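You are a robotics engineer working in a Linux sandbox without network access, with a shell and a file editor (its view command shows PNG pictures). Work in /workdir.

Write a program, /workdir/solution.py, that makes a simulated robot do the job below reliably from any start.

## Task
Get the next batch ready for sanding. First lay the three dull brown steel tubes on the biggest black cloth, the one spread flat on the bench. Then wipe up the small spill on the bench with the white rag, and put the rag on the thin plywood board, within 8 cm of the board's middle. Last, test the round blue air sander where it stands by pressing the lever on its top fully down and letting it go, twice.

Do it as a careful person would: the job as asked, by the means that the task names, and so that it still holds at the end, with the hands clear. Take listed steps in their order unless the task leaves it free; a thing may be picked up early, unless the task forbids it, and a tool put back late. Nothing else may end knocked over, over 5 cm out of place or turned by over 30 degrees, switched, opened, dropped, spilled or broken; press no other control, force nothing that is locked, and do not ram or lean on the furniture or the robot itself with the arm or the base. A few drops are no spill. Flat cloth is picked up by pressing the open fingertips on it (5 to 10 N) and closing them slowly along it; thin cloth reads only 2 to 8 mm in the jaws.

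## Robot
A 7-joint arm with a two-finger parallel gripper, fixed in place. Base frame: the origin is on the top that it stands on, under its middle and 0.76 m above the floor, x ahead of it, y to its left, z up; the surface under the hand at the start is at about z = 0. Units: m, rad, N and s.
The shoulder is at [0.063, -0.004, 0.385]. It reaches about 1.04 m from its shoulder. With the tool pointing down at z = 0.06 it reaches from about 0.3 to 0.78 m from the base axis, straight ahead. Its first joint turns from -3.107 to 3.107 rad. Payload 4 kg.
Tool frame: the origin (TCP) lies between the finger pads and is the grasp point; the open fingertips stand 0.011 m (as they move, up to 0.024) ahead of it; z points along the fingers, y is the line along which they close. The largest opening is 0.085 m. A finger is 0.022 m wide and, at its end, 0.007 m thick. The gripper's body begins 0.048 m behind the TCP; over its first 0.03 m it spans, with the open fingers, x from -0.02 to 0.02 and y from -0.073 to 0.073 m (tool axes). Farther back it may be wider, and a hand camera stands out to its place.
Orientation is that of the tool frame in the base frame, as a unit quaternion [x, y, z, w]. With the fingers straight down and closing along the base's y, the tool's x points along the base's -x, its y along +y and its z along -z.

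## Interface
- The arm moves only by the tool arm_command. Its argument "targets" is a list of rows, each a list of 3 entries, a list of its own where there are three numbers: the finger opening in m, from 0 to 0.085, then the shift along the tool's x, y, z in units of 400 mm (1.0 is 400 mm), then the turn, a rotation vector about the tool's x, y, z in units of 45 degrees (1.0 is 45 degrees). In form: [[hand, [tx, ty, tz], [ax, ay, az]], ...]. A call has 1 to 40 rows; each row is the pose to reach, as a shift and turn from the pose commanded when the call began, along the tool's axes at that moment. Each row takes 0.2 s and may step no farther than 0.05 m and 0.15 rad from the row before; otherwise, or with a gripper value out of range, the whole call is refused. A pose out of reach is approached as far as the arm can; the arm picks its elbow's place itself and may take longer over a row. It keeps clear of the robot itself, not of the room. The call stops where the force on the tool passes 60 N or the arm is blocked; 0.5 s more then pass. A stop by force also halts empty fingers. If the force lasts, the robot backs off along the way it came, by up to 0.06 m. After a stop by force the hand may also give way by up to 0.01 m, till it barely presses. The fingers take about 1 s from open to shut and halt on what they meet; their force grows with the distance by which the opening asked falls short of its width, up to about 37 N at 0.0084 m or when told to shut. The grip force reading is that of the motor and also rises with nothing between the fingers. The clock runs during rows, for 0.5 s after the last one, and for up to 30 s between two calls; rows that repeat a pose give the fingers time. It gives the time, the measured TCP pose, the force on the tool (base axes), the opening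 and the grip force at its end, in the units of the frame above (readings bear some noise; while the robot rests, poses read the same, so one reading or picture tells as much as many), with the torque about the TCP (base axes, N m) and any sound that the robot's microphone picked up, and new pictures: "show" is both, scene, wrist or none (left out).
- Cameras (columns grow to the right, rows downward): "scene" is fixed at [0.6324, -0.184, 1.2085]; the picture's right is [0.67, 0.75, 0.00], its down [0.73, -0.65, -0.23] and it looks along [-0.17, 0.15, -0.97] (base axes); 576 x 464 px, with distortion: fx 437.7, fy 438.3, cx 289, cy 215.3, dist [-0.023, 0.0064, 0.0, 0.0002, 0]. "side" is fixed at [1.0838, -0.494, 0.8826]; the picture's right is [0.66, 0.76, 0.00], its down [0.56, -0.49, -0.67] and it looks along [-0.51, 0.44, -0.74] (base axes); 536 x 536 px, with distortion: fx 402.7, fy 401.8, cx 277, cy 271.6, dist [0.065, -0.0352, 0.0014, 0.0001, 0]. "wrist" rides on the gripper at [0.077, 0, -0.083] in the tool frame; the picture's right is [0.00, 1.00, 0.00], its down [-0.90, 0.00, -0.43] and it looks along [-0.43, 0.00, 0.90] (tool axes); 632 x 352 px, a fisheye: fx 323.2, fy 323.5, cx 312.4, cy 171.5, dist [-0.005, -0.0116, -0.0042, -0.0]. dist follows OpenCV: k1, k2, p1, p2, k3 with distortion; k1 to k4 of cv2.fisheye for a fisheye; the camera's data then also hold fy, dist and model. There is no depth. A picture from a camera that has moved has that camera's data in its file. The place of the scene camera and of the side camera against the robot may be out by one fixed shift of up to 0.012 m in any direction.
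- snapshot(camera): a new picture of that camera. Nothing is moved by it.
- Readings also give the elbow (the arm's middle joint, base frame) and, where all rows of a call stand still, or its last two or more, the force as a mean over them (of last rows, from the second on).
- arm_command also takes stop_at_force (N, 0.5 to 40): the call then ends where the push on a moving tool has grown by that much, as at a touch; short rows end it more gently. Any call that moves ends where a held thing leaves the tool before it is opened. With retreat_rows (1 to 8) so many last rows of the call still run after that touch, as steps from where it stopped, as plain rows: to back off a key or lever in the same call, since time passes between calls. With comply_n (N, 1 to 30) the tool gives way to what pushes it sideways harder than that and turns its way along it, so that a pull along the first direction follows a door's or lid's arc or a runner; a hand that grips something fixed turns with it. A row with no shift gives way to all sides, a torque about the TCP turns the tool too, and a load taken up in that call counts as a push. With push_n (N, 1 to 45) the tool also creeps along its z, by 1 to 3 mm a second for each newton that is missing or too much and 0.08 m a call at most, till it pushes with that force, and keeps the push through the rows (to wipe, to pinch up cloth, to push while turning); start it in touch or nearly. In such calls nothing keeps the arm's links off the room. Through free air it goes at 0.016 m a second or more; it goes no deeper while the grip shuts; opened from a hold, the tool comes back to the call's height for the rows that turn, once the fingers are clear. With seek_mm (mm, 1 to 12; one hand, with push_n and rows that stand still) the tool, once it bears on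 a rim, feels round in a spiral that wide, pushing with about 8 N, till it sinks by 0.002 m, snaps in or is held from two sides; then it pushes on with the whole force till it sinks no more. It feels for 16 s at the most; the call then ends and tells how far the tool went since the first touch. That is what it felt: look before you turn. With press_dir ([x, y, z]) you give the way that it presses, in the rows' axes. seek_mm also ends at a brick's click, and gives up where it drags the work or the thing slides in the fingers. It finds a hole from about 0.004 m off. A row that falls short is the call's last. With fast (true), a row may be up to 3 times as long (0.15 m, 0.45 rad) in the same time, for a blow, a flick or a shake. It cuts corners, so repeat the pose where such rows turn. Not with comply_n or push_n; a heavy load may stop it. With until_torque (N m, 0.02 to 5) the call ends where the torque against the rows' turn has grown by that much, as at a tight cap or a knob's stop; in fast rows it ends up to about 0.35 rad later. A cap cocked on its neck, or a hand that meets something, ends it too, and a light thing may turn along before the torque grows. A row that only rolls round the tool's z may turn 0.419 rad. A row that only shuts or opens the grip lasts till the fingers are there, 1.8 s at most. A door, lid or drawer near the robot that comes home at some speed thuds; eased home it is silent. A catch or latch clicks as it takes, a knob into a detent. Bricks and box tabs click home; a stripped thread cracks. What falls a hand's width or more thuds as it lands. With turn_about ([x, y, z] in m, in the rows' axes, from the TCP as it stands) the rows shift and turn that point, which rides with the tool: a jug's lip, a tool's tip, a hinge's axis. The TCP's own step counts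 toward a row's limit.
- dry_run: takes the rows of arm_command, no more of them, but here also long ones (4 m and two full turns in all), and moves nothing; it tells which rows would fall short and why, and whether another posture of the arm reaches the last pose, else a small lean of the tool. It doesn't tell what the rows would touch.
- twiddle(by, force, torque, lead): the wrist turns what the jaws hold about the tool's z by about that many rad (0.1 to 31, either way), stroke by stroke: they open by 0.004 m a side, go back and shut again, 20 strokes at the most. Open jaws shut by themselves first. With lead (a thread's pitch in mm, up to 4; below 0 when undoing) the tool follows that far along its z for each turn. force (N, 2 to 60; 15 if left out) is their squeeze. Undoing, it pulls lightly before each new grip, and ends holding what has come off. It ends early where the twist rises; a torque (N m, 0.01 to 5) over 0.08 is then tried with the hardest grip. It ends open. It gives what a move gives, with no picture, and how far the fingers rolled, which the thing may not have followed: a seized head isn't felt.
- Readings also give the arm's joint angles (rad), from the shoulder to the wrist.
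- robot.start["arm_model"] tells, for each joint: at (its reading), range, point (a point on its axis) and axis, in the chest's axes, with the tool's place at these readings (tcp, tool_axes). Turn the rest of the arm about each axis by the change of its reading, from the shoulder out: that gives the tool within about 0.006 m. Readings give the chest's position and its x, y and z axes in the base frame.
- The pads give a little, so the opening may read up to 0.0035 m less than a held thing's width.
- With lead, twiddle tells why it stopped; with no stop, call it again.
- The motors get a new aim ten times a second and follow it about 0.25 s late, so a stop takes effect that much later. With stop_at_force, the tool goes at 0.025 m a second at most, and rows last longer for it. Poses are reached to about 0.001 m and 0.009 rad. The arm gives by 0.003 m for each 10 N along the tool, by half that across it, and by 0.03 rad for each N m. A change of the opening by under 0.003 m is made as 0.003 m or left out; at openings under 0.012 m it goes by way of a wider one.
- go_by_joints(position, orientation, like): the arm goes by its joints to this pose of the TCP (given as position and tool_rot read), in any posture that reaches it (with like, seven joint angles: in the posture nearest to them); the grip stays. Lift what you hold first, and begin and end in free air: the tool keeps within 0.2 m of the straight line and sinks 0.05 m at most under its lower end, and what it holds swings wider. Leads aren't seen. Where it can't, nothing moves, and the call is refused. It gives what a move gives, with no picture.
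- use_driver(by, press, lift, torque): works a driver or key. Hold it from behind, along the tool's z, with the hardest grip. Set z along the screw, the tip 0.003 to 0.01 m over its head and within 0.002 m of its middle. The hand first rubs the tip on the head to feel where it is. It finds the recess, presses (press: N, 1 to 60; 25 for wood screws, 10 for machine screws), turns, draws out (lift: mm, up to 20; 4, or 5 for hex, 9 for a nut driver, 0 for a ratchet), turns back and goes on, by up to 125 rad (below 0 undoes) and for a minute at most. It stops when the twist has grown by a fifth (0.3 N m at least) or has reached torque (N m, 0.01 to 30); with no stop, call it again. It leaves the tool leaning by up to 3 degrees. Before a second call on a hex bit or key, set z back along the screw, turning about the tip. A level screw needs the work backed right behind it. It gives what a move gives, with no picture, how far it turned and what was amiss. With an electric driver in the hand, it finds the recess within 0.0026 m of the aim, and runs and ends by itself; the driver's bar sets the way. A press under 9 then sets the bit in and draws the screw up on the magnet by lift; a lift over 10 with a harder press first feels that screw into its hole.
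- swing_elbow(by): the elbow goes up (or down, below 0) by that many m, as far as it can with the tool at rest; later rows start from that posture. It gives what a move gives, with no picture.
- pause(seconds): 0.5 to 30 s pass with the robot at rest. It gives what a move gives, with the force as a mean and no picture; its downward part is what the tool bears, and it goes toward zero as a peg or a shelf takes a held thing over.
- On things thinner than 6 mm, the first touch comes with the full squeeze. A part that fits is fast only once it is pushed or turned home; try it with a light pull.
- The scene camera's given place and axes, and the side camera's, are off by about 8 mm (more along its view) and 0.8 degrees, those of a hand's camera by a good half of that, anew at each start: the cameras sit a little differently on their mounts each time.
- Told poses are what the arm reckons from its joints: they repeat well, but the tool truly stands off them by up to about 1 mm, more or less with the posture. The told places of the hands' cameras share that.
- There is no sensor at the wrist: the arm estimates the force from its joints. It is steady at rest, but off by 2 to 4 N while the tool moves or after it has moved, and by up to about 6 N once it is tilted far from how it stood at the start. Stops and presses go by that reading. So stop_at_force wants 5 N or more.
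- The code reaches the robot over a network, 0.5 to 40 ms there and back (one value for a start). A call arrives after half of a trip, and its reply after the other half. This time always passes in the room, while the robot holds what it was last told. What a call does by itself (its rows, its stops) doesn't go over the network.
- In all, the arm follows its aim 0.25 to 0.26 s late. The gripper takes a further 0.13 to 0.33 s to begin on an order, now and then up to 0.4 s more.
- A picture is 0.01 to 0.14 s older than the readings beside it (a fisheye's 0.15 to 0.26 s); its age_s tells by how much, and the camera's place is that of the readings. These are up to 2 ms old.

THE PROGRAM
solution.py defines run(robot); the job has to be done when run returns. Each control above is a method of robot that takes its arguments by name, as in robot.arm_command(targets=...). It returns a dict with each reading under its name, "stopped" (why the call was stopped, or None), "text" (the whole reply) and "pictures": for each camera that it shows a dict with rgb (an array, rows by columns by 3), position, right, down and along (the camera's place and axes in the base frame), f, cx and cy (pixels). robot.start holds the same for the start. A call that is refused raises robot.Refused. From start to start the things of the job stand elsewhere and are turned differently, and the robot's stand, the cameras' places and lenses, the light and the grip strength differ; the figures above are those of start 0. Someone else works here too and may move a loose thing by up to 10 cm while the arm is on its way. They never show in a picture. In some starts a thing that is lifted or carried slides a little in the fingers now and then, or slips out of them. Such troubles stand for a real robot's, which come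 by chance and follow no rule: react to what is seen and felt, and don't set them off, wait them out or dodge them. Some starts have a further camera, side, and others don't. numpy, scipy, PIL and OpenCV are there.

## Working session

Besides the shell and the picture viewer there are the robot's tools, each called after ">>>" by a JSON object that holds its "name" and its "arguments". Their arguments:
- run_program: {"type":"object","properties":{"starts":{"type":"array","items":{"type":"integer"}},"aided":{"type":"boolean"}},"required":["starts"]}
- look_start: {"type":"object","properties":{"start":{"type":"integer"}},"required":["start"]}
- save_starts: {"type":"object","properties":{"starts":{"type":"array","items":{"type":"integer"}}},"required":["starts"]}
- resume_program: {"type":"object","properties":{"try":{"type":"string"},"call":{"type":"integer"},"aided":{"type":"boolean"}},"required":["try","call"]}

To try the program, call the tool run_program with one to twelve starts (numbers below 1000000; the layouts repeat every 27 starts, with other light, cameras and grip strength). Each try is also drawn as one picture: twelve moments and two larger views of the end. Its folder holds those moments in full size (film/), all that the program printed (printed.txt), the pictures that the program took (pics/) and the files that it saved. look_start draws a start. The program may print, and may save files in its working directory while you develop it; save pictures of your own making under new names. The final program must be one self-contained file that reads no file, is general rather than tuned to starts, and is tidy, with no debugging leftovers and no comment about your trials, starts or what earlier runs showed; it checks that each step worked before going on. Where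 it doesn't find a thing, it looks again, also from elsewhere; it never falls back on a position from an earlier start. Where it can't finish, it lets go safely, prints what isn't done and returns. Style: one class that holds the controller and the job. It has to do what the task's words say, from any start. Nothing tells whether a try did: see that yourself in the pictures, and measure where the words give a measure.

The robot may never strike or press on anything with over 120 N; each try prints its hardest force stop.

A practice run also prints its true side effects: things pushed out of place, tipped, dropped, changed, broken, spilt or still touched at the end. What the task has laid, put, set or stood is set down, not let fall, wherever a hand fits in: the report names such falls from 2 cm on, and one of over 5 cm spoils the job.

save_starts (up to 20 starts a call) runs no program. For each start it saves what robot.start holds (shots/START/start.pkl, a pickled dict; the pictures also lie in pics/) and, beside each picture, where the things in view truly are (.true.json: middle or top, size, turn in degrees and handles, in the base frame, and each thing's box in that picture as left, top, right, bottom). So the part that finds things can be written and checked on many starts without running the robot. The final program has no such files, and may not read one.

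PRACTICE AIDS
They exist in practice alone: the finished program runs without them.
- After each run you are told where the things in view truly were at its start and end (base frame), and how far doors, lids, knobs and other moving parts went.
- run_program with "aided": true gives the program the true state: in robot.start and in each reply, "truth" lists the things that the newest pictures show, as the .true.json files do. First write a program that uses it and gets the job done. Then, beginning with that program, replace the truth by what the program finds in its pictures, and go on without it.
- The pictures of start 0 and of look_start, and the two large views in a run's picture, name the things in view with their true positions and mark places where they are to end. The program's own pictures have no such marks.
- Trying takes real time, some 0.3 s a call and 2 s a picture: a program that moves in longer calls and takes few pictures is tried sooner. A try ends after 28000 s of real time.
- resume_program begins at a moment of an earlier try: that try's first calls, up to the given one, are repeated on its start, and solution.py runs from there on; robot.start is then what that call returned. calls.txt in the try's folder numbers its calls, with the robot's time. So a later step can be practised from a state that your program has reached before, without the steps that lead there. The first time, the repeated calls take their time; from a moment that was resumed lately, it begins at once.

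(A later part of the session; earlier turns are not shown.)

>>> {"name": "run_program", "arguments": {"starts": [3,12,4,6,2,19,20,7], "aided": true}}

```text
start 3: the program ran to its end; ended at 257 s after 155 calls; force stops 0; side effects: none; picture: runs/015_start3/film.png
truly, at the start (base frame, m): dull steel tube middle [0.869, 0.167, 0.006], turned -70.0 degrees; black work cloth middle [0.404, 0.318, 0.001], its own corners [[0.051, 0.54, 0.001], [0.105, 0.115, 0.001], [0.733, 0.19, 0.001], [0.725, 0.548, 0.001]], 100% lying open; dull steel tube middle [0.599, -0.029, 0.006], turned 5.0 degrees; dull steel tube middle [0.592, -0.078, 0.006], turned 180.0 degrees; white rag middle [0.278, 0.115, 0.011], its own corners [[0.121, 0.116, 0.002], [0.2, 0.057, 0.001], [0.452, 0.034, 0.001], [0.335, 0.219, 0.001]], 90% lying open; plywood offcut middle [0.55, -0.25, 0.005], turned 0.0 degrees; sander lever middle [0.18, -0.271, 0.107], turned to -11.0 degrees (shut -11.0, open 1.0); sanding block middle [0.35, -0.24, 0.015], turned -10.0 degrees; tube stand middle [0.71, -0.415, 0.038], turned -90.0 degrees; pressure knob middle [0.536, -0.623, 0.218], turned to 210.0 degrees (shut 0.0, open 270.0); air sander middle [0.18, -0.284, 0.058], turned -90.0 degrees; blow gun middle [0.3, -0.446, 0.011], turned -90.0 degrees; black air hose middle [0.428, -0.534, 0.011]; sander pad middle [0.18, -0.26, 0.008], turned to -0.0 degrees (shut 0.0, open 360.0); blow gun trigger middle [0.27, -0.466, 0.011], turned to -0.0 degrees (shut 0.0, open 15.0); used P240 sanding disc middle [0.18, -0.26, 0.0], turned -90.0 degrees
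truly, at the end (base frame, m): dull steel tube middle [0.465, 0.285, 0.007], turned -180.0 degrees; black work cloth middle [0.404, 0.318, 0.001], its own corners [[0.051, 0.54, 0.001], [0.105, 0.114, 0.001], [0.733, 0.19, 0.001], [0.725, 0.548, 0.001]], 100% lying open; dull steel tube middle [0.47, 0.38, 0.007], turned 0.0 degrees; dull steel tube middle [0.471, 0.332, 0.007], turned 180.0 degrees; white rag middle [0.595, -0.244, 0.018], its own corners [[0.707, -0.144, 0.004], [0.609, -0.154, 0.01], [0.432, -0.258, 0.0], [0.615, -0.362, 0.009]], 82% lying open; plywood offcut middle [0.55, -0.25, 0.005], turned 0.0 degrees; sander lever middle [0.18, -0.273, 0.107], turned to -11.0 degrees (shut -11.0, open 1.0); air sander middle [0.18, -0.286, 0.058], turned -90.0 degrees; sander pad middle [0.18, -0.262, 0.008], turned to 0.3 degrees (shut 0.0, open 360.0); used P240 sanding disc middle [0.18, -0.262, 0.0], turned -90.0 degrees; blow gun trigger middle [0.27, -0.466, 0.011], turned to -0.0 degrees (shut 0.0, open 15.0); sanding block middle [0.35, -0.246, 0.015], turned -5.0 degrees; blow gun middle [0.3, -0.446, 0.011], turned -90.0 degrees; black air hose middle [0.428, -0.534, 0.011]; pressure knob middle [0.536, -0.623, 0.218], turned to 210.0 degrees (shut 0.0, open 270.0)
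truly, parts that move: sander lever turns from -11 (shut) to 1 (open) degrees: -11 at the start, -11 to 1 on the way, -11 at the end; pressure knob turns from 0 (shut) to 270 (open) degrees: 210 at the start, 210 to 210 on the way, 210 at the end; sander pad turns from 0 (shut) to 360 (open) degrees: -0 at the start, -0 to 3.9 on the way, 0.3 at the end; blow gun trigger turns from 0 (shut) to 15 (open) degrees: -0 at the start, -0 to -0 on the way, -0 at the end; red air valve turns from 90 (shut) to 0 (open) degrees: 0 at the start, 0 to 0 on the way, 0 at the end
mode {'noside': 1, 'stale': [(0.03, 0.07), (0.06, 0.06), (0.07, -0.05)]}
The job is done.

start 12: the program ran to its end; ended at 281 s after 161 calls; force stops 0; side effects: none; picture: runs/015_start12/film.png
truly, at the start (base frame, m): dull steel tube middle [0.219, 0.312, 0.006], turned 63.0 degrees; black work cloth middle [0.267, -0.363, 0.001], its own corners [[0.36, -0.77, 0.001], [0.623, -0.431, 0.001], [0.125, -0.04, 0.001], [-0.123, -0.299, 0.001]], 100% lying open; dull steel tube middle [0.417, -0.035, 0.006], turned 135.0 degrees; dull steel tube middle [0.412, 0.04, 0.006], turned 135.0 degrees; white rag middle [0.5, -0.309, 0.011], its own corners [[0.61, -0.421, 0.002], [0.596, -0.323, 0.001], [0.435, -0.129, 0.001], [0.386, -0.342, 0.001]], 90% lying open; plywood offcut middle [0.566, 0.141, 0.005], turned 135.0 degrees; sander lever middle [0.842, -0.105, 0.107], turned to -11.0 degrees (shut -11.0, open 1.0); sanding block middle [0.7, -0.007, 0.015], turned 125.0 degrees; air sander middle [0.851, -0.096, 0.058], turned 45.0 degrees; sander pad middle [0.834, -0.113, 0.008], turned to -0.0 degrees (shut 0.0, open 360.0); used P240 sanding disc middle [0.834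, -0.113, 0.0], turned 45.0 degrees
truly, at the end (base frame, m): dull steel tube middle [0.24, -0.295, 0.007], turned -40.0 degrees; black work cloth middle [0.267, -0.364, 0.001], its own corners [[0.36, -0.77, 0.001], [0.622, -0.429, 0.001], [0.126, -0.041, 0.001], [-0.122, -0.299, 0.001]], 100% lying open; dull steel tube middle [0.214, -0.331, 0.007], turned 140.0 degrees; dull steel tube middle [0.203, -0.378, 0.007], turned 140.0 degrees; white rag middle [0.591, 0.165, 0.02], its own corners [[0.707, 0.252, 0.021], [0.608, 0.251, 0.02], [0.507, 0.19, 0.016], [0.597, 0.051, 0.006]], 69% lying open; plywood offcut middle [0.566, 0.141, 0.005], turned 135.0 degrees; sander lever middle [0.847, -0.105, 0.107], turned to -11.0 degrees (shut -11.0, open 1.0); sanding block middle [0.701, -0.005, 0.015], turned 125.0 degrees; air sander middle [0.856, -0.096, 0.058], turned 45.0 degrees; sander pad middle [0.839, -0.113, 0.008], turned to 0.8 degrees (shut 0.0, open 360.0); used P240 sanding disc middle [0.839, -0.113, 0.0], turned 45.0 degrees; blow gun trigger middle [0.917, 0.096, 0.011], turned to -0.0 degrees (shut 0.0, open 15.0)
truly, parts that move: sander lever turns from -11 (shut) to 1 (open) degrees: -11 at the start, -11 to 1 on the way, -11 at the end; sander pad turns from 0 (shut) to 360 (open) degrees: -0 at the start, -2.8 to 0.8 on the way, 0.8 at the end; red air valve turns from 90 (shut) to 0 (open) degrees: 0 at the start, 0 to 0 on the way, 0 at the end; pressure knob turns from 0 (shut) to 270 (open) degrees: 210 at the start, 210 to 210 on the way, 210 at the end; blow gun trigger turns from 0 (shut) to 15 (open) degrees: -0 at the start, -0 to -0 on the way, -0 at the end
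mode {'noside': 1, 'stale': [(-0.06, -0.05), (-0.08, 0.03), (-0.06, 0.06)]}
The job is done.

start 4: the program ran to its end; ended at 311 s after 181 calls; force stops 0; side effects: none; picture: runs/015_start4/film.png
truly, at the start (base frame, m): dull steel tube middle [0.918, 0.068, 0.006], turned 10.0 degrees; black work cloth middle [0.404, 0.318, 0.001], its own corners [[0.051, 0.54, 0.001], [0.105, 0.115, 0.001], [0.733, 0.19, 0.001], [0.725, 0.548, 0.001]], 100% lying open; dull steel tube middle [0.53, -0.02, 0.006], turned 0.0 degrees; dull steel tube middle [0.648, -0.072, 0.006], turned -174.0 degrees; white rag middle [0.278, 0.115, 0.011], its own corners [[0.121, 0.116, 0.002], [0.2, 0.057, 0.001], [0.452, 0.034, 0.001], [0.335, 0.219, 0.001]], 90% lying open; plywood offcut middle [0.688, -0.214, 0.005], turned 84.0 degrees; sander lever middle [0.18, -0.271, 0.107], turned to -11.0 degrees (shut -11.0, open 1.0); pressure knob middle [0.536, -0.623, 0.218], turned to 210.0 degrees (shut 0.0, open 270.0); sanding block middle [0.35, -0.24, 0.015], turned -10.0 degrees; red air valve middle [0.506, -0.67, 0.309], turned to 0.0 degrees (shut 90.0, open 0.0); blow gun middle [0.3, -0.446, 0.011], turned -90.0 degrees; black air hose middle [0.428, -0.534, 0.011]; blow gun trigger middle [0.27, -0.466, 0.011], turned to -0.0 degrees (shut 0.0, open 15.0); air sander middle [0.18, -0.284, 0.058], turned -90.0 degrees; sander pad middle [0.18, -0.26, 0.008], turned to -0.0 degrees (shut 0.0, open 360.0); used P240 sanding disc middle [0.18, -0.26, 0.0], turned -90.0 degrees
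truly, at the end (base frame, m): dull steel tube middle [0.478, 0.379, 0.007], turned -10.0 degrees; black work cloth middle [0.404, 0.318, 0.001], its own corners [[0.051, 0.54, 0.001], [0.106, 0.114, 0.001], [0.733, 0.19, 0.001], [0.725, 0.548, 0.001]], 100% lying open; dull steel tube middle [0.445, 0.295, 0.007], turned -10.0 degrees; dull steel tube middle [0.478, 0.333, 0.007], turned 170.0 degrees; white rag middle [0.679, -0.209, 0.022], its own corners [[0.71, -0.153, 0.009], [0.712, -0.216, 0.009], [0.809, -0.257, 0.015], [0.637, -0.14, 0.021]], 50% lying open; plywood offcut middle [0.688, -0.214, 0.005], turned 84.0 degrees; sander lever middle [0.181, -0.273, 0.107], turned to -11.0 degrees (shut -11.0, open 1.0); air sander middle [0.181, -0.286, 0.058], turned -91.0 degrees; sander pad middle [0.181, -0.262, 0.008], turned to 1.1 degrees (shut 0.0, open 360.0); used P240 sanding disc middle [0.181, -0.262, 0.0], turned -90.0 degrees; blow gun trigger middle [0.27, -0.466, 0.011], turned to -0.0 degrees (shut 0.0, open 15.0); sanding block middle [0.35, -0.246, 0.015], turned -13.0 degrees; blow gun middle [0.3, -0.446, 0.011], turned -90.0 degrees; black air hose middle [0.428, -0.534, 0.011]; pressure knob middle [0.536, -0.623, 0.218], turned to 210.0 degrees (shut 0.0, open 270.0); red air valve middle [0.506, -0.67, 0.309], turned to 0.0 degrees (shut 90.0, open 0.0)
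truly, parts that move: sander lever turns from -11 (shut) to 1 (open) degrees: -11 at the start, -11 to 1 on the way, -11 at the end; pressure knob turns from 0 (shut) to 270 (open) degrees: 210 at the start, 210 to 210 on the way, 210 at the end; red air valve turns from 90 (shut) to 0 (open) degrees: 0 at the start, 0 to 0 on the way, 0 at the end; blow gun trigger turns from 0 (shut) to 15 (open) degrees: -0 at the start, -0 to -0 on the way, -0 at the end; sander pad turns from 0 (shut) to 360 (open) degrees: -0 at the start, -0 to 7.1 on the way, 1.1 at the end
mode {'drops': {'move_tube<lay_tubes': [0.5], 'travel<look_past_rag': [0.5]}}
The job is done.

start 6: the program ran to its end; ended at 266 s after 167 calls; force stops 0; side effects: none; picture: runs/015_start6/film.png
truly, at the start (base frame, m): dull steel tube middle [0.852, 0.192, 0.006], turned 93.0 degrees; black work cloth middle [0.404, 0.318, 0.001], its own corners [[0.051, 0.54, 0.001], [0.105, 0.115, 0.001], [0.733, 0.19, 0.001], [0.725, 0.548, 0.001]], 100% lying open; dull steel tube middle [0.53, -0.02, 0.006], turned 0.0 degrees; dull steel tube middle [0.774, -0.097, 0.006], turned 2.0 degrees; white rag middle [0.278, 0.115, 0.011], its own corners [[0.121, 0.116, 0.002], [0.2, 0.057, 0.001], [0.452, 0.034, 0.001], [0.335, 0.219, 0.001]], 90% lying open; plywood offcut middle [0.55, -0.25, 0.005], turned 0.0 degrees; sander lever middle [0.18, -0.271, 0.107], turned to -11.0 degrees (shut -11.0, open 1.0); sanding block middle [0.35, -0.24, 0.015], turned -10.0 degrees
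truly, at the end (base frame, m): dull steel tube middle [0.499, 0.32, 0.007], turned -10.0 degrees; black work cloth middle [0.404, 0.318, 0.001], its own corners [[0.051, 0.539, 0.001], [0.109, 0.114, 0.001], [0.728, 0.189, 0.001], [0.725, 0.547, 0.001]], 100% lying open; dull steel tube middle [0.502, 0.355, 0.007], turned -10.0 degrees; dull steel tube middle [0.548, 0.453, 0.007], turned 10.0 degrees; white rag middle [0.536, -0.256, 0.03], its own corners [[0.428, -0.275, 0.004], [0.481, -0.268, 0.073], [0.549, -0.374, 0.011], [0.611, -0.184, 0.01]], 52% lying open; plywood offcut middle [0.55, -0.25, 0.005], turned 0.0 degrees; sander lever middle [0.181, -0.273, 0.107], turned to -11.0 degrees (shut -11.0, open 1.0); air sander middle [0.181, -0.286, 0.058], turned -89.0 degrees; sander pad middle [0.181, -0.262, 0.008], turned to -0.2 degrees (shut 0.0, open 360.0); used P240 sanding disc middle [0.181, -0.262, 0.0], turned -90.0 degrees; blow gun trigger middle [0.27, -0.466, 0.011], turned to -0.0 degrees (shut 0.0, open 15.0); sanding block middle [0.35, -0.24, 0.015], turned -10.0 degrees; blow gun middle [0.3, -0.446, 0.011], turned -90.0 degrees; black air hose middle [0.428, -0.534, 0.011]; pressure knob middle [0.536, -0.623, 0.218], turned to 210.0 degrees (shut 0.0, open 270.0); red air valve middle [0.506, -0.67, 0.309], turned to 0.0 degrees (shut 90.0, open 0.0)
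truly, parts that move: sander lever turns from -11 (shut) to 1 (open) degrees: -11 at the start, -11 to 1 on the way, -11 at the end; red air valve turns from 90 (shut) to 0 (open) degrees: 0 at the start, 0 to 0 on the way, 0 at the end; pressure knob turns from 0 (shut) to 270 (open) degrees: 210 at the start, 210 to 210 on the way, 210 at the end; sander pad turns from 0 (shut) to 360 (open) degrees: -0 at the start, -0.3 to 1.9 on the way, -0.2 at the end; blow gun trigger turns from 0 (shut) to 15 (open) degrees: -0 at the start, -0 to -0 on the way, -0 at the end
mode {'oncloth': 0.09}
The job is done.

start 2: the program ran to its end; ended at 249 s after 158 calls; force stops 0; side effects: none; picture: runs/015_start2/film.png
truly, at the start (base frame, m): dull steel tube middle [0.186, 0.319, 0.006], turned -12.0 degrees; black work cloth middle [0.267, -0.363, 0.001], its own corners [[0.36, -0.77, 0.001], [0.623, -0.431, 0.001], [0.125, -0.04, 0.001], [-0.123, -0.299, 0.001]], 100% lying open; dull steel tube middle [0.404, 0.002, 0.006], turned -47.0 degrees; dull steel tube middle [0.412, 0.04, 0.006], turned 135.0 degrees; white rag middle [0.5, -0.309, 0.011], its own corners [[0.61, -0.421, 0.002], [0.596, -0.323, 0.001], [0.435, -0.129, 0.001], [0.386, -0.342, 0.001]], 90% lying open; plywood offcut middle [0.482, 0.154, 0.005], turned -142.0 degrees; sander lever middle [0.842, -0.105, 0.107], turned to -11.0 degrees (shut -11.0, open 1.0); tube stand middle [0.569, 0.371, 0.038], turned 45.0 degrees; sanding block middle [0.7, -0.007, 0.015], turned 125.0 degrees; pressure knob middle [0.84, 0.395, 0.218], turned to 210.0 degrees (shut 0.0, open 270.0)
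truly, at the end (base frame, m): dull steel tube middle [0.252, -0.321, 0.007], turned -60.0 degrees; black work cloth middle [0.266, -0.362, 0.001], its own corners [[0.361, -0.769, 0.001], [0.616, -0.423, 0.001], [0.125, -0.04, 0.001], [-0.123, -0.299, 0.001]], 100% lying open; dull steel tube middle [0.178, -0.369, 0.007], turned -60.0 degrees; dull steel tube middle [0.202, -0.32, 0.007], turned 120.0 degrees; white rag middle [0.478, 0.152, 0.022], its own corners [[0.518, 0.125, 0.013], [0.465, 0.172, 0.01], [0.34, 0.196, 0.014], [0.499, 0.077, 0.009]], 53% lying open; plywood offcut middle [0.482, 0.154, 0.005], turned -142.0 degrees; sander lever middle [0.847, -0.106, 0.107], turned to -11.0 degrees (shut -11.0, open 1.0); sanding block middle [0.7, -0.007, 0.015], turned 125.0 degrees; air sander middle [0.856, -0.097, 0.058], turned 43.0 degrees; sander pad middle [0.839, -0.114, 0.008], turned to 2.7 degrees (shut 0.0, open 360.0); used P240 sanding disc middle [0.839, -0.114, 0.0], turned 45.0 degrees; blow gun trigger middle [0.917, 0.096, 0.011], turned to -0.0 degrees (shut 0.0, open 15.0)
truly, parts that move: sander lever turns from -11 (shut) to 1 (open) degrees: -11 at the start, -11 to 1 on the way, -11 at the end; pressure knob turns from 0 (shut) to 270 (open) degrees: 210 at the start, 210 to 210 on the way, 210 at the end; sander pad turns from 0 (shut) to 360 (open) degrees: -0 at the start, -3.4 to 4 on the way, 2.7 at the end; blow gun trigger turns from 0 (shut) to 15 (open) degrees: -0 at the start, -0 to -0 on the way, -0 at the end
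mode {'oncloth': 0.07}
The job is done.

start 19: the program ran to its end; ended at 262 s after 153 calls; force stops 0; side effects: none; picture: runs/015_start19/film.png
truly, at the start (base frame, m): dull steel tube middle [0.168, 0.254, 0.006], turned 15.0 degrees; black work cloth middle [0.267, -0.363, 0.001], its own corners [[0.36, -0.77, 0.001], [0.623, -0.431, 0.001], [0.125, -0.04, 0.001], [-0.123, -0.299, 0.001]], 100% lying open; dull steel tube middle [0.417, -0.035, 0.006], turned 135.0 degrees; dull steel tube middle [0.412, 0.04, 0.006], turned 135.0 degrees; white rag middle [0.5, -0.309, 0.011], its own corners [[0.61, -0.421, 0.002], [0.596, -0.323, 0.001], [0.435, -0.129, 0.001], [0.386, -0.342, 0.001]], 90% lying open; plywood offcut middle [0.566, 0.141, 0.005], turned 135.0 degrees; sander lever middle [0.842, -0.105, 0.107], turned to -11.0 degrees (shut -11.0, open 1.0); sanded steel tube middle [0.274, -0.598, 0.007], turned 122.0 degrees; sanded steel tube middle [0.272, -0.607, 0.018], turned 122.0 degrees; sanded steel tube middle [0.256, -0.606, 0.018], turned 122.0 degrees; sanded steel tube middle [0.261, -0.602, 0.007], turned 122.0 degrees; sanded steel tube middle [0.247, -0.604, 0.007], turned 122.0 degrees; sanded steel tube middle [0.248, -0.618, 0.018], turned 122.0 degrees; sanded steel tube middle [0.229, -0.626, 0.028], turned 122.0 degrees; sanded steel tube middle [0.237, -0.625, 0.017], turned 122.0 degrees; sanded steel tube middle [0.231, -0.628, 0.007], turned 122.0 degrees
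truly, at the end (base frame, m): dull steel tube middle [0.251, -0.285, 0.007], turned -50.0 degrees; black work cloth middle [0.267, -0.363, 0.001], its own corners [[0.36, -0.77, 0.001], [0.623, -0.43, 0.001], [0.125, -0.04, 0.001], [-0.122, -0.299, 0.001]], 100% lying open; dull steel tube middle [0.248, -0.34, 0.007], turned 130.0 degrees; dull steel tube middle [0.226, -0.391, 0.007], turned 130.0 degrees; white rag middle [0.566, 0.141, 0.021], its own corners [[0.437, 0.111, 0.017], [0.529, 0.077, 0.019], [0.639, 0.052, 0.045], [0.605, 0.247, 0.021]], 57% lying open; plywood offcut middle [0.566, 0.141, 0.005], turned 135.0 degrees; sander lever middle [0.848, -0.105, 0.107], turned to -11.0 degrees (shut -11.0, open 1.0); sanding block middle [0.706, -0.004, 0.015], turned 127.0 degrees; air sander middle [0.857, -0.096, 0.058], turned 44.0 degrees; sander pad middle [0.84, -0.113, 0.008], turned to 1.2 degrees (shut 0.0, open 360.0); used P240 sanding disc middle [0.84, -0.113, 0.0], turned 45.0 degrees; blow gun trigger middle [0.917, 0.096, 0.011], turned to -0.0 degrees (shut 0.0, open 15.0)
truly, parts that move: sander lever turns from -11 (shut) to 1 (open) degrees: -11 at the start, -11 to 1 on the way, -11 at the end; sander pad turns from 0 (shut) to 360 (open) degrees: -0 at the start, -4.4 to 1.2 on the way, 1.2 at the end; pressure knob turns from 0 (shut) to 270 (open) degrees: 210 at the start, 210 to 210 on the way, 210 at the end; red air valve turns from 90 (shut) to 0 (open) degrees: 0 at the start, 0 to 0 on the way, 0 at the end; blow gun trigger turns from 0 (shut) to 15 (open) degrees: -0 at the start, -0 to -0 on the way, -0 at the end
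mode {'noside': 1, 'drops': {'move_tube<lay_tubes': [0, 0.7], 'travel<rub': [0.7]}}
The job is done.

start 20: the program ran to its end; ended at 258 s after 154 calls; force stops 0; side effects: none; picture: runs/015_start20/film.png
truly, at the start (base frame, m): dull steel tube middle [0.585, 0.651, 0.007], turned -97.0 degrees; black work cloth middle [0.273, 0.369, 0.001], its own corners [[-0.134, 0.276, 0.001], [0.205, 0.014, 0.001], [0.596, 0.512, 0.001], [0.337, 0.759, 0.001]], 100% lying open; dull steel tube middle [0.601, 0.219, 0.006], turned 45.0 degrees; dull steel tube middle [0.693, 0.238, 0.006], turned -139.0 degrees; white rag middle [0.327, 0.137, 0.011], its own corners [[0.216, 0.026, 0.002], [0.313, 0.041, 0.001], [0.507, 0.202, 0.001], [0.294, 0.25, 0.001]], 90% lying open; plywood offcut middle [0.778, 0.071, 0.005], turned 45.0 degrees; sander lever middle [0.531, -0.206, 0.107], turned to -11.0 degrees (shut -11.0, open 1.0); sanding block middle [0.629, -0.063, 0.015], turned 35.0 degrees; air sander middle [0.54, -0.215, 0.058], turned -45.0 degrees; sander pad middle [0.523, -0.198, 0.008], turned to -0.0 degrees (shut 0.0, open 360.0); used P240 sanding disc middle [0.523, -0.198, 0.0], turned -45.0 degrees
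truly, at the end (base frame, m): dull steel tube middle [0.372, 0.432, 0.007], turned -130.0 degrees; black work cloth middle [0.274, 0.37, 0.001], its own corners [[-0.133, 0.275, 0.001], [0.214, 0.02, 0.001], [0.596, 0.512, 0.001], [0.337, 0.759, 0.001]], 100% lying open; dull steel tube middle [0.325, 0.445, 0.007], turned 50.0 degrees; dull steel tube middle [0.275, 0.456, 0.007], turned -130.0 degrees; white rag middle [0.802, 0.067, 0.024], its own corners [[0.826, 0.015, 0.012], [0.783, 0.078, 0.011], [0.706, 0.102, 0.01], [0.84, -0.007, 0.014]], 42% lying open; plywood offcut middle [0.778, 0.071, 0.005], turned 45.0 degrees; sander lever middle [0.534, -0.209, 0.107], turned to -11.0 degrees (shut -11.0, open 1.0); air sander middle [0.543, -0.218, 0.058], turned -47.0 degrees; sander pad middle [0.527, -0.201, 0.008], turned to 2.0 degrees (shut 0.0, open 360.0); used P240 sanding disc middle [0.527, -0.201, 0.0], turned -45.0 degrees; sanding block middle [0.629, -0.063, 0.015], turned 35.0 degrees; blow gun trigger middle [0.733, -0.28, 0.011], turned to -0.0 degrees (shut 0.0, open 15.0); blow gun middle [0.74, -0.244, 0.011], turned -45.0 degrees
truly, parts that move: sander lever turns from -11 (shut) to 1 (open) degrees: -11 at the start, -11 to 1 on the way, -11 at the end; sander pad turns from 0 (shut) to 360 (open) degrees: -0 at the start, -0 to 3.8 on the way, 2 at the end; pressure knob turns from 0 (shut) to 270 (open) degrees: 210 at the start, 210 to 210 on the way, 210 at the end; red air valve turns from 90 (shut) to 0 (open) degrees: 0 at the start, 0 to 0 on the way, 0 at the end; blow gun trigger turns from 0 (shut) to 15 (open) degrees: -0 at the start, -0 to -0 on the way, -0 at the end
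mode {'noside': 1, 'drops': {'move_tube<lay_tubes': [0, 0, 0.85], 'lower_rag_onto_board<put_rag_on_board': [0.2]}}
The job is done.

start 7: the program ran to its end; ended at 271 s after 166 calls; force stops 0; side effects: none; picture: runs/015_start7/film.png
truly, at the start (base frame, m): dull steel tube middle [0.879, 0.223, 0.006], turned 50.0 degrees; black work cloth middle [0.404, 0.318, 0.001], its own corners [[0.051, 0.54, 0.001], [0.105, 0.115, 0.001], [0.733, 0.19, 0.001], [0.725, 0.548, 0.001]], 100% lying open; dull steel tube middle [0.53, -0.02, 0.006], turned 0.0 degrees; dull steel tube middle [0.777, -0.091, 0.006], turned -93.0 degrees; white rag middle [0.278, 0.115, 0.011], its own corners [[0.121, 0.116, 0.002], [0.2, 0.057, 0.001], [0.452, 0.034, 0.001], [0.335, 0.219, 0.001]], 90% lying open; plywood offcut middle [0.599, -0.185, 0.005], turned -92.0 degrees; sander lever middle [0.18, -0.271, 0.107], turned to -11.0 degrees (shut -11.0, open 1.0)
truly, at the end (base frame, m): dull steel tube middle [0.499, 0.391, 0.007], turned -10.0 degrees; black work cloth middle [0.404, 0.318, 0.001], its own corners [[0.051, 0.54, 0.001], [0.106, 0.114, 0.001], [0.733, 0.19, 0.001], [0.725, 0.548, 0.001]], 100% lying open; dull steel tube middle [0.464, 0.349, 0.007], turned -10.0 degrees; dull steel tube middle [0.492, 0.307, 0.007], turned 170.0 degrees; white rag middle [0.598, -0.173, 0.021], its own corners [[0.579, -0.113, 0.009], [0.566, -0.193, 0.009], [0.641, -0.322, 0.003], [0.676, -0.119, 0.006]], 63% lying open; plywood offcut middle [0.599, -0.185, 0.005], turned -92.0 degrees; sander lever middle [0.18, -0.273, 0.107], turned to -11.0 degrees (shut -11.0, open 1.0); air sander middle [0.18, -0.285, 0.058], turned -91.0 degrees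; sander pad middle [0.18, -0.262, 0.008], turned to 0.9 degrees (shut 0.0, open 360.0); used P240 sanding disc middle [0.18, -0.262, 0.0], turned -90.0 degrees; blow gun trigger middle [0.27, -0.466, 0.011], turned to -0.0 degrees (shut 0.0, open 15.0); sanding block middle [0.35, -0.241, 0.015], turned -9.0 degrees; blow gun middle [0.3, -0.446, 0.011], turned -90.0 degrees; black air hose middle [0.428, -0.534, 0.011]; pressure knob middle [0.536, -0.623, 0.218], turned to 210.0 degrees (shut 0.0, open 270.0); red air valve middle [0.506, -0.67, 0.309], turned to 0.0 degrees (shut 90.0, open 0.0)
truly, parts that move: sander lever turns from -11 (shut) to 1 (open) degrees: -11 at the start, -11 to 1 on the way, -11 at the end; red air valve turns from 90 (shut) to 0 (open) degrees: 0 at the start, 0 to 0 on the way, 0 at the end; pressure knob turns from 0 (shut) to 270 (open) degrees: 210 at the start, 210 to 210 on the way, 210 at the end; sander pad turns from 0 (shut) to 360 (open) degrees: -0 at the start, -0.3 to 6.2 on the way, 0.9 at the end; blow gun trigger turns from 0 (shut) to 15 (open) degrees: -0 at the start, -0 to -0 on the way, -0 at the end
mode {'drops': {'move_tube<lay_tubes': [0.35, 0, 0.75], 'rub<wipe_spill': [0.4]}}
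The job is done.
```

```bash
cd /workdir; for r in runs/015_*; do echo "== $r"; awk '/^#/{n=$1} /INJECT|None|False|out of reach|blocked|plan_pinch|find_smears  arr|find sander/ && !/plan_grasp/ {print n,$0} /refit_board/{if($0!=l)print n,$0; l=$0}' $r/log.txt | sed -e 's/ q=\[[^]]*\]//' -e "s/'//g" -e 's/  */ /g' | cut -c1-110; done; python3 - <<'E'
import cv2,glob,numpy as np
ims=[]
for r in sorted(glob.glob('runs/015_*')):
    im=cv2.imread(sorted(glob.glob(r+'/film/*.png'))[-1])[:,72:568].copy()
    cv2.putText(im,r[-7:],(5,15),0,0.5,(0,255,255),1); ims.append(im)
cv2.imwrite('view/a.jpg',np.vstack([np.hstack(ims[i:i+4]) for i in range(0,8,4)]))
E
```

```text
== runs/015_start12
#9 > find sander {centre: [0.8056, -0.1055], whole: 1.0, area: 0.0043, score: 1.1134}
#27 > find sander {centre: [0.8239, -0.1265], whole: 1.0, area: 0.0069, score: 1.1214}
#27 INJECT stale tube
#29 > sight_along_tube None
#77 > plan_pinch [[0.528, -0.256], 0.5467]
#81 TRUTH white rag [0.513, -0.29, 0.013] None
#83 TRUTH white rag [0.563, -0.258, 0.013] None
#84 TRUTH white rag [0.554, -0.267, 0.01] None
#87 > plan_pinch [[0.536, -0.24], 0.5802]
#91 TRUTH white rag [0.551, -0.26, 0.016] None
#92 TRUTH white rag [0.547, -0.258, 0.037] None
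#93 TRUTH white rag [0.538, -0.254, 0.152] None
#94 TRUTH white rag [0.657, -0.161, 0.153] None
#95 TRUTH white rag [0.666, -0.165, 0.018] None
#97 TRUTH white rag [0.642, -0.163, 0.014] None
#98 TRUTH white rag [0.636, -0.177, 0.013] None
#99 TRUTH white rag [0.627, -0.163, 0.014] None
#100 TRUTH white rag [0.619, -0.156, 0.15] None
#102 TRUTH white rag [0.659, -0.277, 0.31] None
#104 TRUTH white rag [0.568, -0.067, 0.311] None
#106 > find_smears arr(28, 2)
#106 TRUTH white rag [0.563, -0.194, 0.15] None
#107 TRUTH white rag [0.573, -0.2, 0.016] None
#109 TRUTH white rag [0.549, -0.194, 0.012] None
#110 TRUTH white rag [0.542, -0.21, 0.012] None
#111 TRUTH white rag [0.533, -0.193, 0.012] None
#112 TRUTH white rag [0.527, -0.185, 0.149] None
#116 INJECT stale board
#117 TRUTH white rag [0.538, 0.042, 0.311] None
#119 > refit_board [0.5812, 0.1735]
#119 TRUTH white rag [0.585, 0.174, 0.144] None
#122 > refit_board [0.5612, 0.1495]
#122 TRUTH white rag [0.566, 0.15, 0.144] None
#125 TRUTH white rag [0.574, 0.16, 0.025] None
#127 TRUTH white rag [0.59, 0.165, 0.02] None
#137 INJECT stale sander
#139 > find sander {centre: [0.807, -0.1069], whole: 1.0, area: 0.0036, score: 1.6402}
#146 TRUTH sander lever [0.843, -0.106, 0.1] None
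== runs/015_start19
#9 > find sander {centre: [0.8255, -0.1053], whole: 1.0, area: 0.0073, score: 1.3119}
#29 INJECT drop move_tube<lay_tubes
#66 > plan_pinch [[0.52, -0.248], 0.5527]
#70 TRUTH white rag [0.511, -0.292, 0.012] None
#72 TRUTH white rag [0.544, -0.241, 0.01] None
#73 TRUTH white rag [0.541, -0.249, 0.01] None
#76 > plan_pinch [[0.528, -0.232], 0.587]
#81 TRUTH white rag [0.536, -0.25, 0.029] None
#82 TRUTH white rag [0.528, -0.24, 0.142] None
#83 INJECT drop travel<rub
#83 TRUTH white rag [0.619, -0.208, 0.011] None
#88 > plan_pinch [[0.608, -0.216], 0.9335]
#93 TRUTH white rag [0.617, -0.211, 0.037] None
#94 TRUTH white rag [0.625, -0.217, 0.158] None
#95 TRUTH white rag [0.668, -0.15, 0.157] None
#96 TRUTH white rag [0.664, -0.15, 0.02] None
#98 TRUTH white rag [0.636, -0.144, 0.012] None
#99 TRUTH white rag [0.63, -0.158, 0.012] None
#100 TRUTH white rag [0.62, -0.142, 0.012] None
#101 TRUTH white rag [0.628, -0.145, 0.158] None
#103 TRUTH white rag [0.391, 0.084, 0.186] None
#105 TRUTH white rag [0.725, -0.182, 0.322] None
#107 TRUTH white rag [0.367, 0.093, 0.315] None
#110 TRUTH white rag [0.352, 0.373, 0.188] None
#112 > refit_board [0.5647, 0.1491]
#112 TRUTH white rag [0.56, 0.134, 0.158] None
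#115 TRUTH white rag [0.564, 0.139, 0.028] None
#116 TRUTH white rag [0.564, 0.139, 0.022] None
#129 > find sander {centre: [0.8357, -0.1172], whole: 1.0, area: 0.0083, score: 1.0383}
#136 TRUTH sander lever [0.843, -0.105, 0.101] None
#150 TRUTH sander lever [0.847, -0.105, 0.096] None
#150 TRUTH sander pad [0.84, -0.113, 0.008] None
#151 TRUTH sander lever [0.848, -0.105, 0.107] None
== runs/015_start2
#11 > find sander {centre: [0.8233, -0.1017], whole: 1.0, area: 0.0071, score: 1.3223}
#14 > plan_pinch [[0.528, -0.256], 0.5467]
#18 TRUTH white rag [0.514, -0.291, 0.013] None
#20 TRUTH white rag [0.558, -0.255, 0.012] None
#21 TRUTH white rag [0.551, -0.26, 0.011] None
#24 > plan_pinch [[0.544, -0.24], 0.5869]
#29 TRUTH white rag [0.548, -0.258, 0.031] None
#30 TRUTH white rag [0.537, -0.249, 0.144] None
#31 TRUTH white rag [0.422, -0.337, 0.144] None
#32 TRUTH white rag [0.418, -0.33, 0.017] None
#34 TRUTH white rag [0.406, -0.31, 0.014] None
#37 INJECT rag on cloth
#85 > plan_pinch [[0.4, -0.312], -1.0043]
#88 TRUTH white rag [0.406, -0.316, 0.011] None
#90 TRUTH white rag [0.405, -0.316, 0.052] None
#91 TRUTH white rag [0.403, -0.316, 0.18] None
#92 TRUTH white rag [0.648, -0.167, 0.178] None
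#93 TRUTH white rag [0.647, -0.166, 0.021] None
#94 TRUTH white rag [0.648, -0.166, 0.014] None
#95 TRUTH white rag [0.623, -0.162, 0.013] None
#96 TRUTH white rag [0.616, -0.177, 0.013] None
#97 TRUTH white rag [0.607, -0.16, 0.013] None
#98 TRUTH white rag [0.608, -0.159, 0.179] None
#100 TRUTH white rag [0.544, -0.282, 0.339] None
#102 TRUTH white rag [0.488, -0.259, 0.338] None
#104 TRUTH white rag [0.609, -0.353, 0.208] None
#107 TRUTH white rag [0.474, -0.162, 0.209] None
#109 TRUTH white rag [0.401, 0.023, 0.208] None
#111 TRUTH white rag [0.376, -0.033, 0.208] None
#113 > refit_board [0.4705, 0.1547]
#113 TRUTH white rag [0.477, 0.153, 0.178] None
#116 TRUTH white rag [0.476, 0.154, 0.03] None
#118 TRUTH white rag [0.477, 0.155, 0.022] None
#133 > find sander {centre: [0.8689, -0.1304], whole: 1.0, area: 0.0015, score: 0.2865}
#140 TRUTH sander lever [0.843, -0.106, 0.101] None
#155 TRUTH sander lever [0.847, -0.107, 0.096] None
== runs/015_start20
#9 > find sander {centre: [0.5193, -0.1813], whole: 1.0, area: 0.0071, score: 0.6661}
#42 INJECT drop move_tube<lay_tubes
#66 > plan_pinch [[0.376, 0.12], -0.9461]
#70 TRUTH white rag [0.342, 0.13, 0.012] None
#72 TRUTH white rag [0.371, 0.09, 0.011] None
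#73 TRUTH white rag [0.365, 0.093, 0.01] None
#76 > plan_pinch [[0.384, 0.112], -0.9762]
#80 TRUTH white rag [0.368, 0.098, 0.012] None
#81 TRUTH white rag [0.368, 0.1, 0.031] None
#82 TRUTH white rag [0.373, 0.107, 0.144] None
#83 TRUTH white rag [0.55, 0.039, 0.14] None
#84 TRUTH white rag [0.54, 0.04, 0.015] None
#86 TRUTH white rag [0.517, 0.037, 0.011] None
#87 TRUTH white rag [0.517, 0.022, 0.011] None
#88 TRUTH white rag [0.504, 0.033, 0.011] None
#89 TRUTH white rag [0.507, 0.032, 0.146] None
#91 TRUTH white rag [0.678, 0.218, 0.302] None
#94 TRUTH white rag [0.676, -0.171, 0.303] None
#96 > refit_board [0.7859, 0.0751]
#96 TRUTH white rag [0.791, 0.065, 0.14] None
#99 INJECT drop lower_rag_onto_board<put_rag_on_board
#99 TRUTH white rag [0.788, 0.064, 0.035] None
#107 > plan_pinch [[0.776, 0.072], 0.1002]
#109 TRUTH white rag [0.787, 0.062, 0.024] None
#112 TRUTH white rag [0.78, 0.067, 0.055] None
#113 TRUTH white rag [0.78, 0.067, 0.175] None
#115 TRUTH white rag [0.715, 0.101, 0.335] None
#117 TRUTH white rag [0.793, 0.069, 0.174] None
#120 TRUTH white rag [0.793, 0.07, 0.027] None
#122 TRUTH white rag [0.802, 0.066, 0.023] None
#134 > find sander {centre: [0.5478, -0.1679], whole: 1.0, area: 0.0014, score: 0.3244}
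#139 TRUTH sander lever [0.531, -0.206, 0.1] None
== runs/015_start3
#9 > find sander {centre: [0.2075, -0.2601], whole: 1.0, area: 0.005, score: 1.1089}
#9 INJECT stale tube
#11 > sight_along_tube None
#83 > plan_pinch [[0.336, 0.064], 1.5369]
#87 TRUTH white rag [0.29, 0.1, 0.011] None
#89 TRUTH white rag [0.33, 0.049, 0.011] None
#93 > plan_pinch [[0.352, 0.056], 1.2367]
#96 TRUTH white rag [0.326, 0.054, 0.009] None
#98 TRUTH white rag [0.33, 0.071, 0.027] None
#99 TRUTH white rag [0.347, 0.068, 0.132] None
#100 TRUTH white rag [0.374, -0.075, 0.132] None
#101 TRUTH white rag [0.346, -0.076, 0.011] None
#103 TRUTH white rag [0.322, -0.072, 0.009] None
#104 TRUTH white rag [0.315, -0.086, 0.009] None
#105 TRUTH white rag [0.307, -0.071, 0.009] None
#106 TRUTH white rag [0.333, -0.068, 0.132] None
#108 TRUTH white rag [0.507, 0.013, 0.291] None
#110 TRUTH white rag [0.598, -0.056, 0.16] None
#112 INJECT stale board
#112 TRUTH white rag [0.604, -0.056, 0.16] None
#113 TRUTH white rag [0.321, -0.052, 0.29] None
#115 TRUTH white rag [0.359, 0.081, 0.159] None
#117 TRUTH white rag [0.698, -0.024, 0.291] None
#119 > refit_board [0.5628, -0.2627]
#119 TRUTH white rag [0.578, -0.266, 0.129] None
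#122 > refit_board [0.5588, -0.2467]
#122 TRUTH white rag [0.587, -0.242, 0.019] None
#124 TRUTH white rag [0.595, -0.243, 0.018] None
#134 INJECT stale sander
#136 > find sander {centre: [0.2055, -0.2655], whole: 1.0, area: 0.0047, score: 1.7303}
#141 TRUTH sander lever [0.179, -0.271, 0.101] None
== runs/015_start4
#11 > find sander {centre: [0.207, -0.2668], whole: 1.0, area: 0.0048, score: 0.9993}
#19 INJECT drop move_tube<lay_tubes
#87 > plan_pinch [[0.328, 0.064], 1.5434]
#91 TRUTH white rag [0.286, 0.102, 0.01] None
#93 TRUTH white rag [0.314, 0.049, 0.01] None
#94 TRUTH white rag [0.309, 0.054, 0.01] None
#97 > plan_pinch [[0.336, 0.056], 1.5092]
#101 TRUTH white rag [0.313, 0.061, 0.012] None
#102 TRUTH white rag [0.316, 0.061, 0.029] None
#103 TRUTH white rag [0.335, 0.063, 0.139] None
#104 TRUTH white rag [0.378, -0.082, 0.14] None
#105 TRUTH white rag [0.393, -0.075, 0.014] None
#107 TRUTH white rag [0.368, -0.07, 0.011] None
#108 TRUTH white rag [0.363, -0.083, 0.01] None
#109 TRUTH white rag [0.354, -0.069, 0.01] None
#110 TRUTH white rag [0.342, -0.073, 0.144] None
#112 INJECT drop travel<look_past_rag
#112 TRUTH white rag [0.481, -0.036, 0.012] None
#117 > plan_pinch [[0.504, -0.056], 0.3981]
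#121 TRUTH white rag [0.491, -0.049, 0.011] None
#122 TRUTH white rag [0.491, -0.052, 0.037] None
#123 TRUTH white rag [0.493, -0.054, 0.162] None
#124 TRUTH white rag [0.37, -0.099, 0.162] None
#125 TRUTH white rag [0.373, -0.097, 0.016] None
#127 TRUTH white rag [0.348, -0.09, 0.012] None
#128 TRUTH white rag [0.342, -0.106, 0.011] None
#129 TRUTH white rag [0.334, -0.09, 0.011] None
#130 TRUTH white rag [0.335, -0.091, 0.168] None
#132 TRUTH white rag [0.509, -0.268, 0.323] None
#134 TRUTH white rag [0.602, -0.156, 0.323] None
#136 TRUTH white rag [0.672, -0.234, 0.323] None
#139 TRUTH white rag [0.451, -0.114, 0.322] None
#141 TRUTH white rag [0.429, -0.129, 0.323] None
#143 > refit_board [0.6968, -0.2075]
#143 TRUTH white rag [0.691, -0.217, 0.162] None
#146 TRUTH white rag [0.689, -0.213, 0.025] None
#149 TRUTH white rag [0.678, -0.208, 0.022] None
#163 > find sander {centre: [0.2103, -0.2693], whole: 1.0, area: 0.0033, score: 1.5844}
#168 TRUTH sander lever [0.179, -0.271, 0.1] None
== runs/015_start6
#11 > find sander {centre: [0.2196, -0.2565], whole: 1.0, area: 0.0026, score: 0.6838}
#14 > plan_pinch [[0.336, 0.064], 1.5369]
#18 TRUTH white rag [0.291, 0.1, 0.011] None
#20 TRUTH white rag [0.327, 0.044, 0.011] None
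#24 > plan_pinch [[0.352, 0.048], 1.4719]
#27 TRUTH white rag [0.323, 0.049, 0.009] None
#28 TRUTH white rag [0.332, 0.047, 0.013] None
#29 TRUTH white rag [0.333, 0.046, 0.036] None
#30 TRUTH white rag [0.342, 0.047, 0.153] None
#31 TRUTH white rag [0.327, 0.204, 0.151] None
#32 TRUTH white rag [0.337, 0.203, 0.016] None
#34 TRUTH white rag [0.346, 0.204, 0.013] None
#37 INJECT rag on cloth
#39 > sight_along_tube None
#105 > plan_pinch [[0.36, 0.208], 0.6062]
#110 TRUTH white rag [0.348, 0.195, 0.044] None
#111 TRUTH white rag [0.349, 0.192, 0.171] None
#112 TRUTH white rag [0.368, -0.073, 0.173] None
#113 TRUTH white rag [0.368, -0.074, 0.024] None
#115 TRUTH white rag [0.337, -0.062, 0.023] None
#116 TRUTH white rag [0.331, -0.076, 0.023] None
#117 TRUTH white rag [0.322, -0.06, 0.023] None
#118 TRUTH white rag [0.327, -0.061, 0.177] None
#120 TRUTH white rag [0.611, 0.066, 0.329] None
#122 TRUTH white rag [0.642, 0.044, 0.198] None
#125 TRUTH white rag [0.684, -0.092, 0.327] None
#127 > refit_board [0.5603, -0.2517]
#127 TRUTH white rag [0.535, -0.255, 0.166] None
#130 TRUTH white rag [0.533, -0.256, 0.031] None
#147 > find sander {centre: [0.2196, -0.2614], whole: 1.0, area: 0.0021, score: 1.0737}
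#153 TRUTH sander lever [0.18, -0.271, 0.099] None
== runs/015_start7
#11 > find sander {centre: [0.2178, -0.2573], whole: 1.0, area: 0.0024, score: 0.6927}
#19 INJECT drop move_tube<lay_tubes
#46 INJECT drop move_tube<lay_tubes
#86 > plan_pinch [[0.336, 0.064], 1.5369]
#90 TRUTH white rag [0.291, 0.1, 0.01] None
#92 TRUTH white rag [0.325, 0.045, 0.011] None
#93 TRUTH white rag [0.322, 0.051, 0.01] None
#96 > plan_pinch [[0.352, 0.048], 1.4719]
#100 TRUTH white rag [0.328, 0.059, 0.012] None
#101 TRUTH white rag [0.329, 0.059, 0.03] None
#102 TRUTH white rag [0.351, 0.057, 0.137] None
#103 TRUTH white rag [0.379, -0.081, 0.138] None
#104 TRUTH white rag [0.366, -0.078, 0.018] None
#105 TRUTH white rag [0.36, -0.079, 0.012] None
#106 INJECT drop rub<wipe_spill
#106 TRUTH white rag [0.352, -0.079, 0.01] None
#109 TRUTH white rag [0.516, 0.015, 0.29] None
#111 TRUTH white rag [0.563, 0.011, 0.289] None
#113 TRUTH white rag [0.377, -0.073, 0.13] None
#114 TRUTH white rag [0.375, -0.072, 0.016] None
#116 TRUTH white rag [0.329, -0.065, 0.009] None
#117 TRUTH white rag [0.322, -0.08, 0.01] None
#118 TRUTH white rag [0.314, -0.065, 0.009] None
#119 TRUTH white rag [0.337, -0.064, 0.134] None
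#126 TRUTH white rag [0.733, -0.032, 0.289] None
#128 > refit_board [0.5966, -0.1914]
#128 TRUTH white rag [0.599, -0.177, 0.127] None
#131 TRUTH white rag [0.6, -0.176, 0.026] None
#135 TRUTH white rag [0.598, -0.173, 0.021] None
#148 > find sander {centre: [0.2094, -0.2705], whole: 1.0, area: 0.0035, score: 1.5145}
#153 TRUTH sander lever [0.179, -0.271, 0.1] None
```

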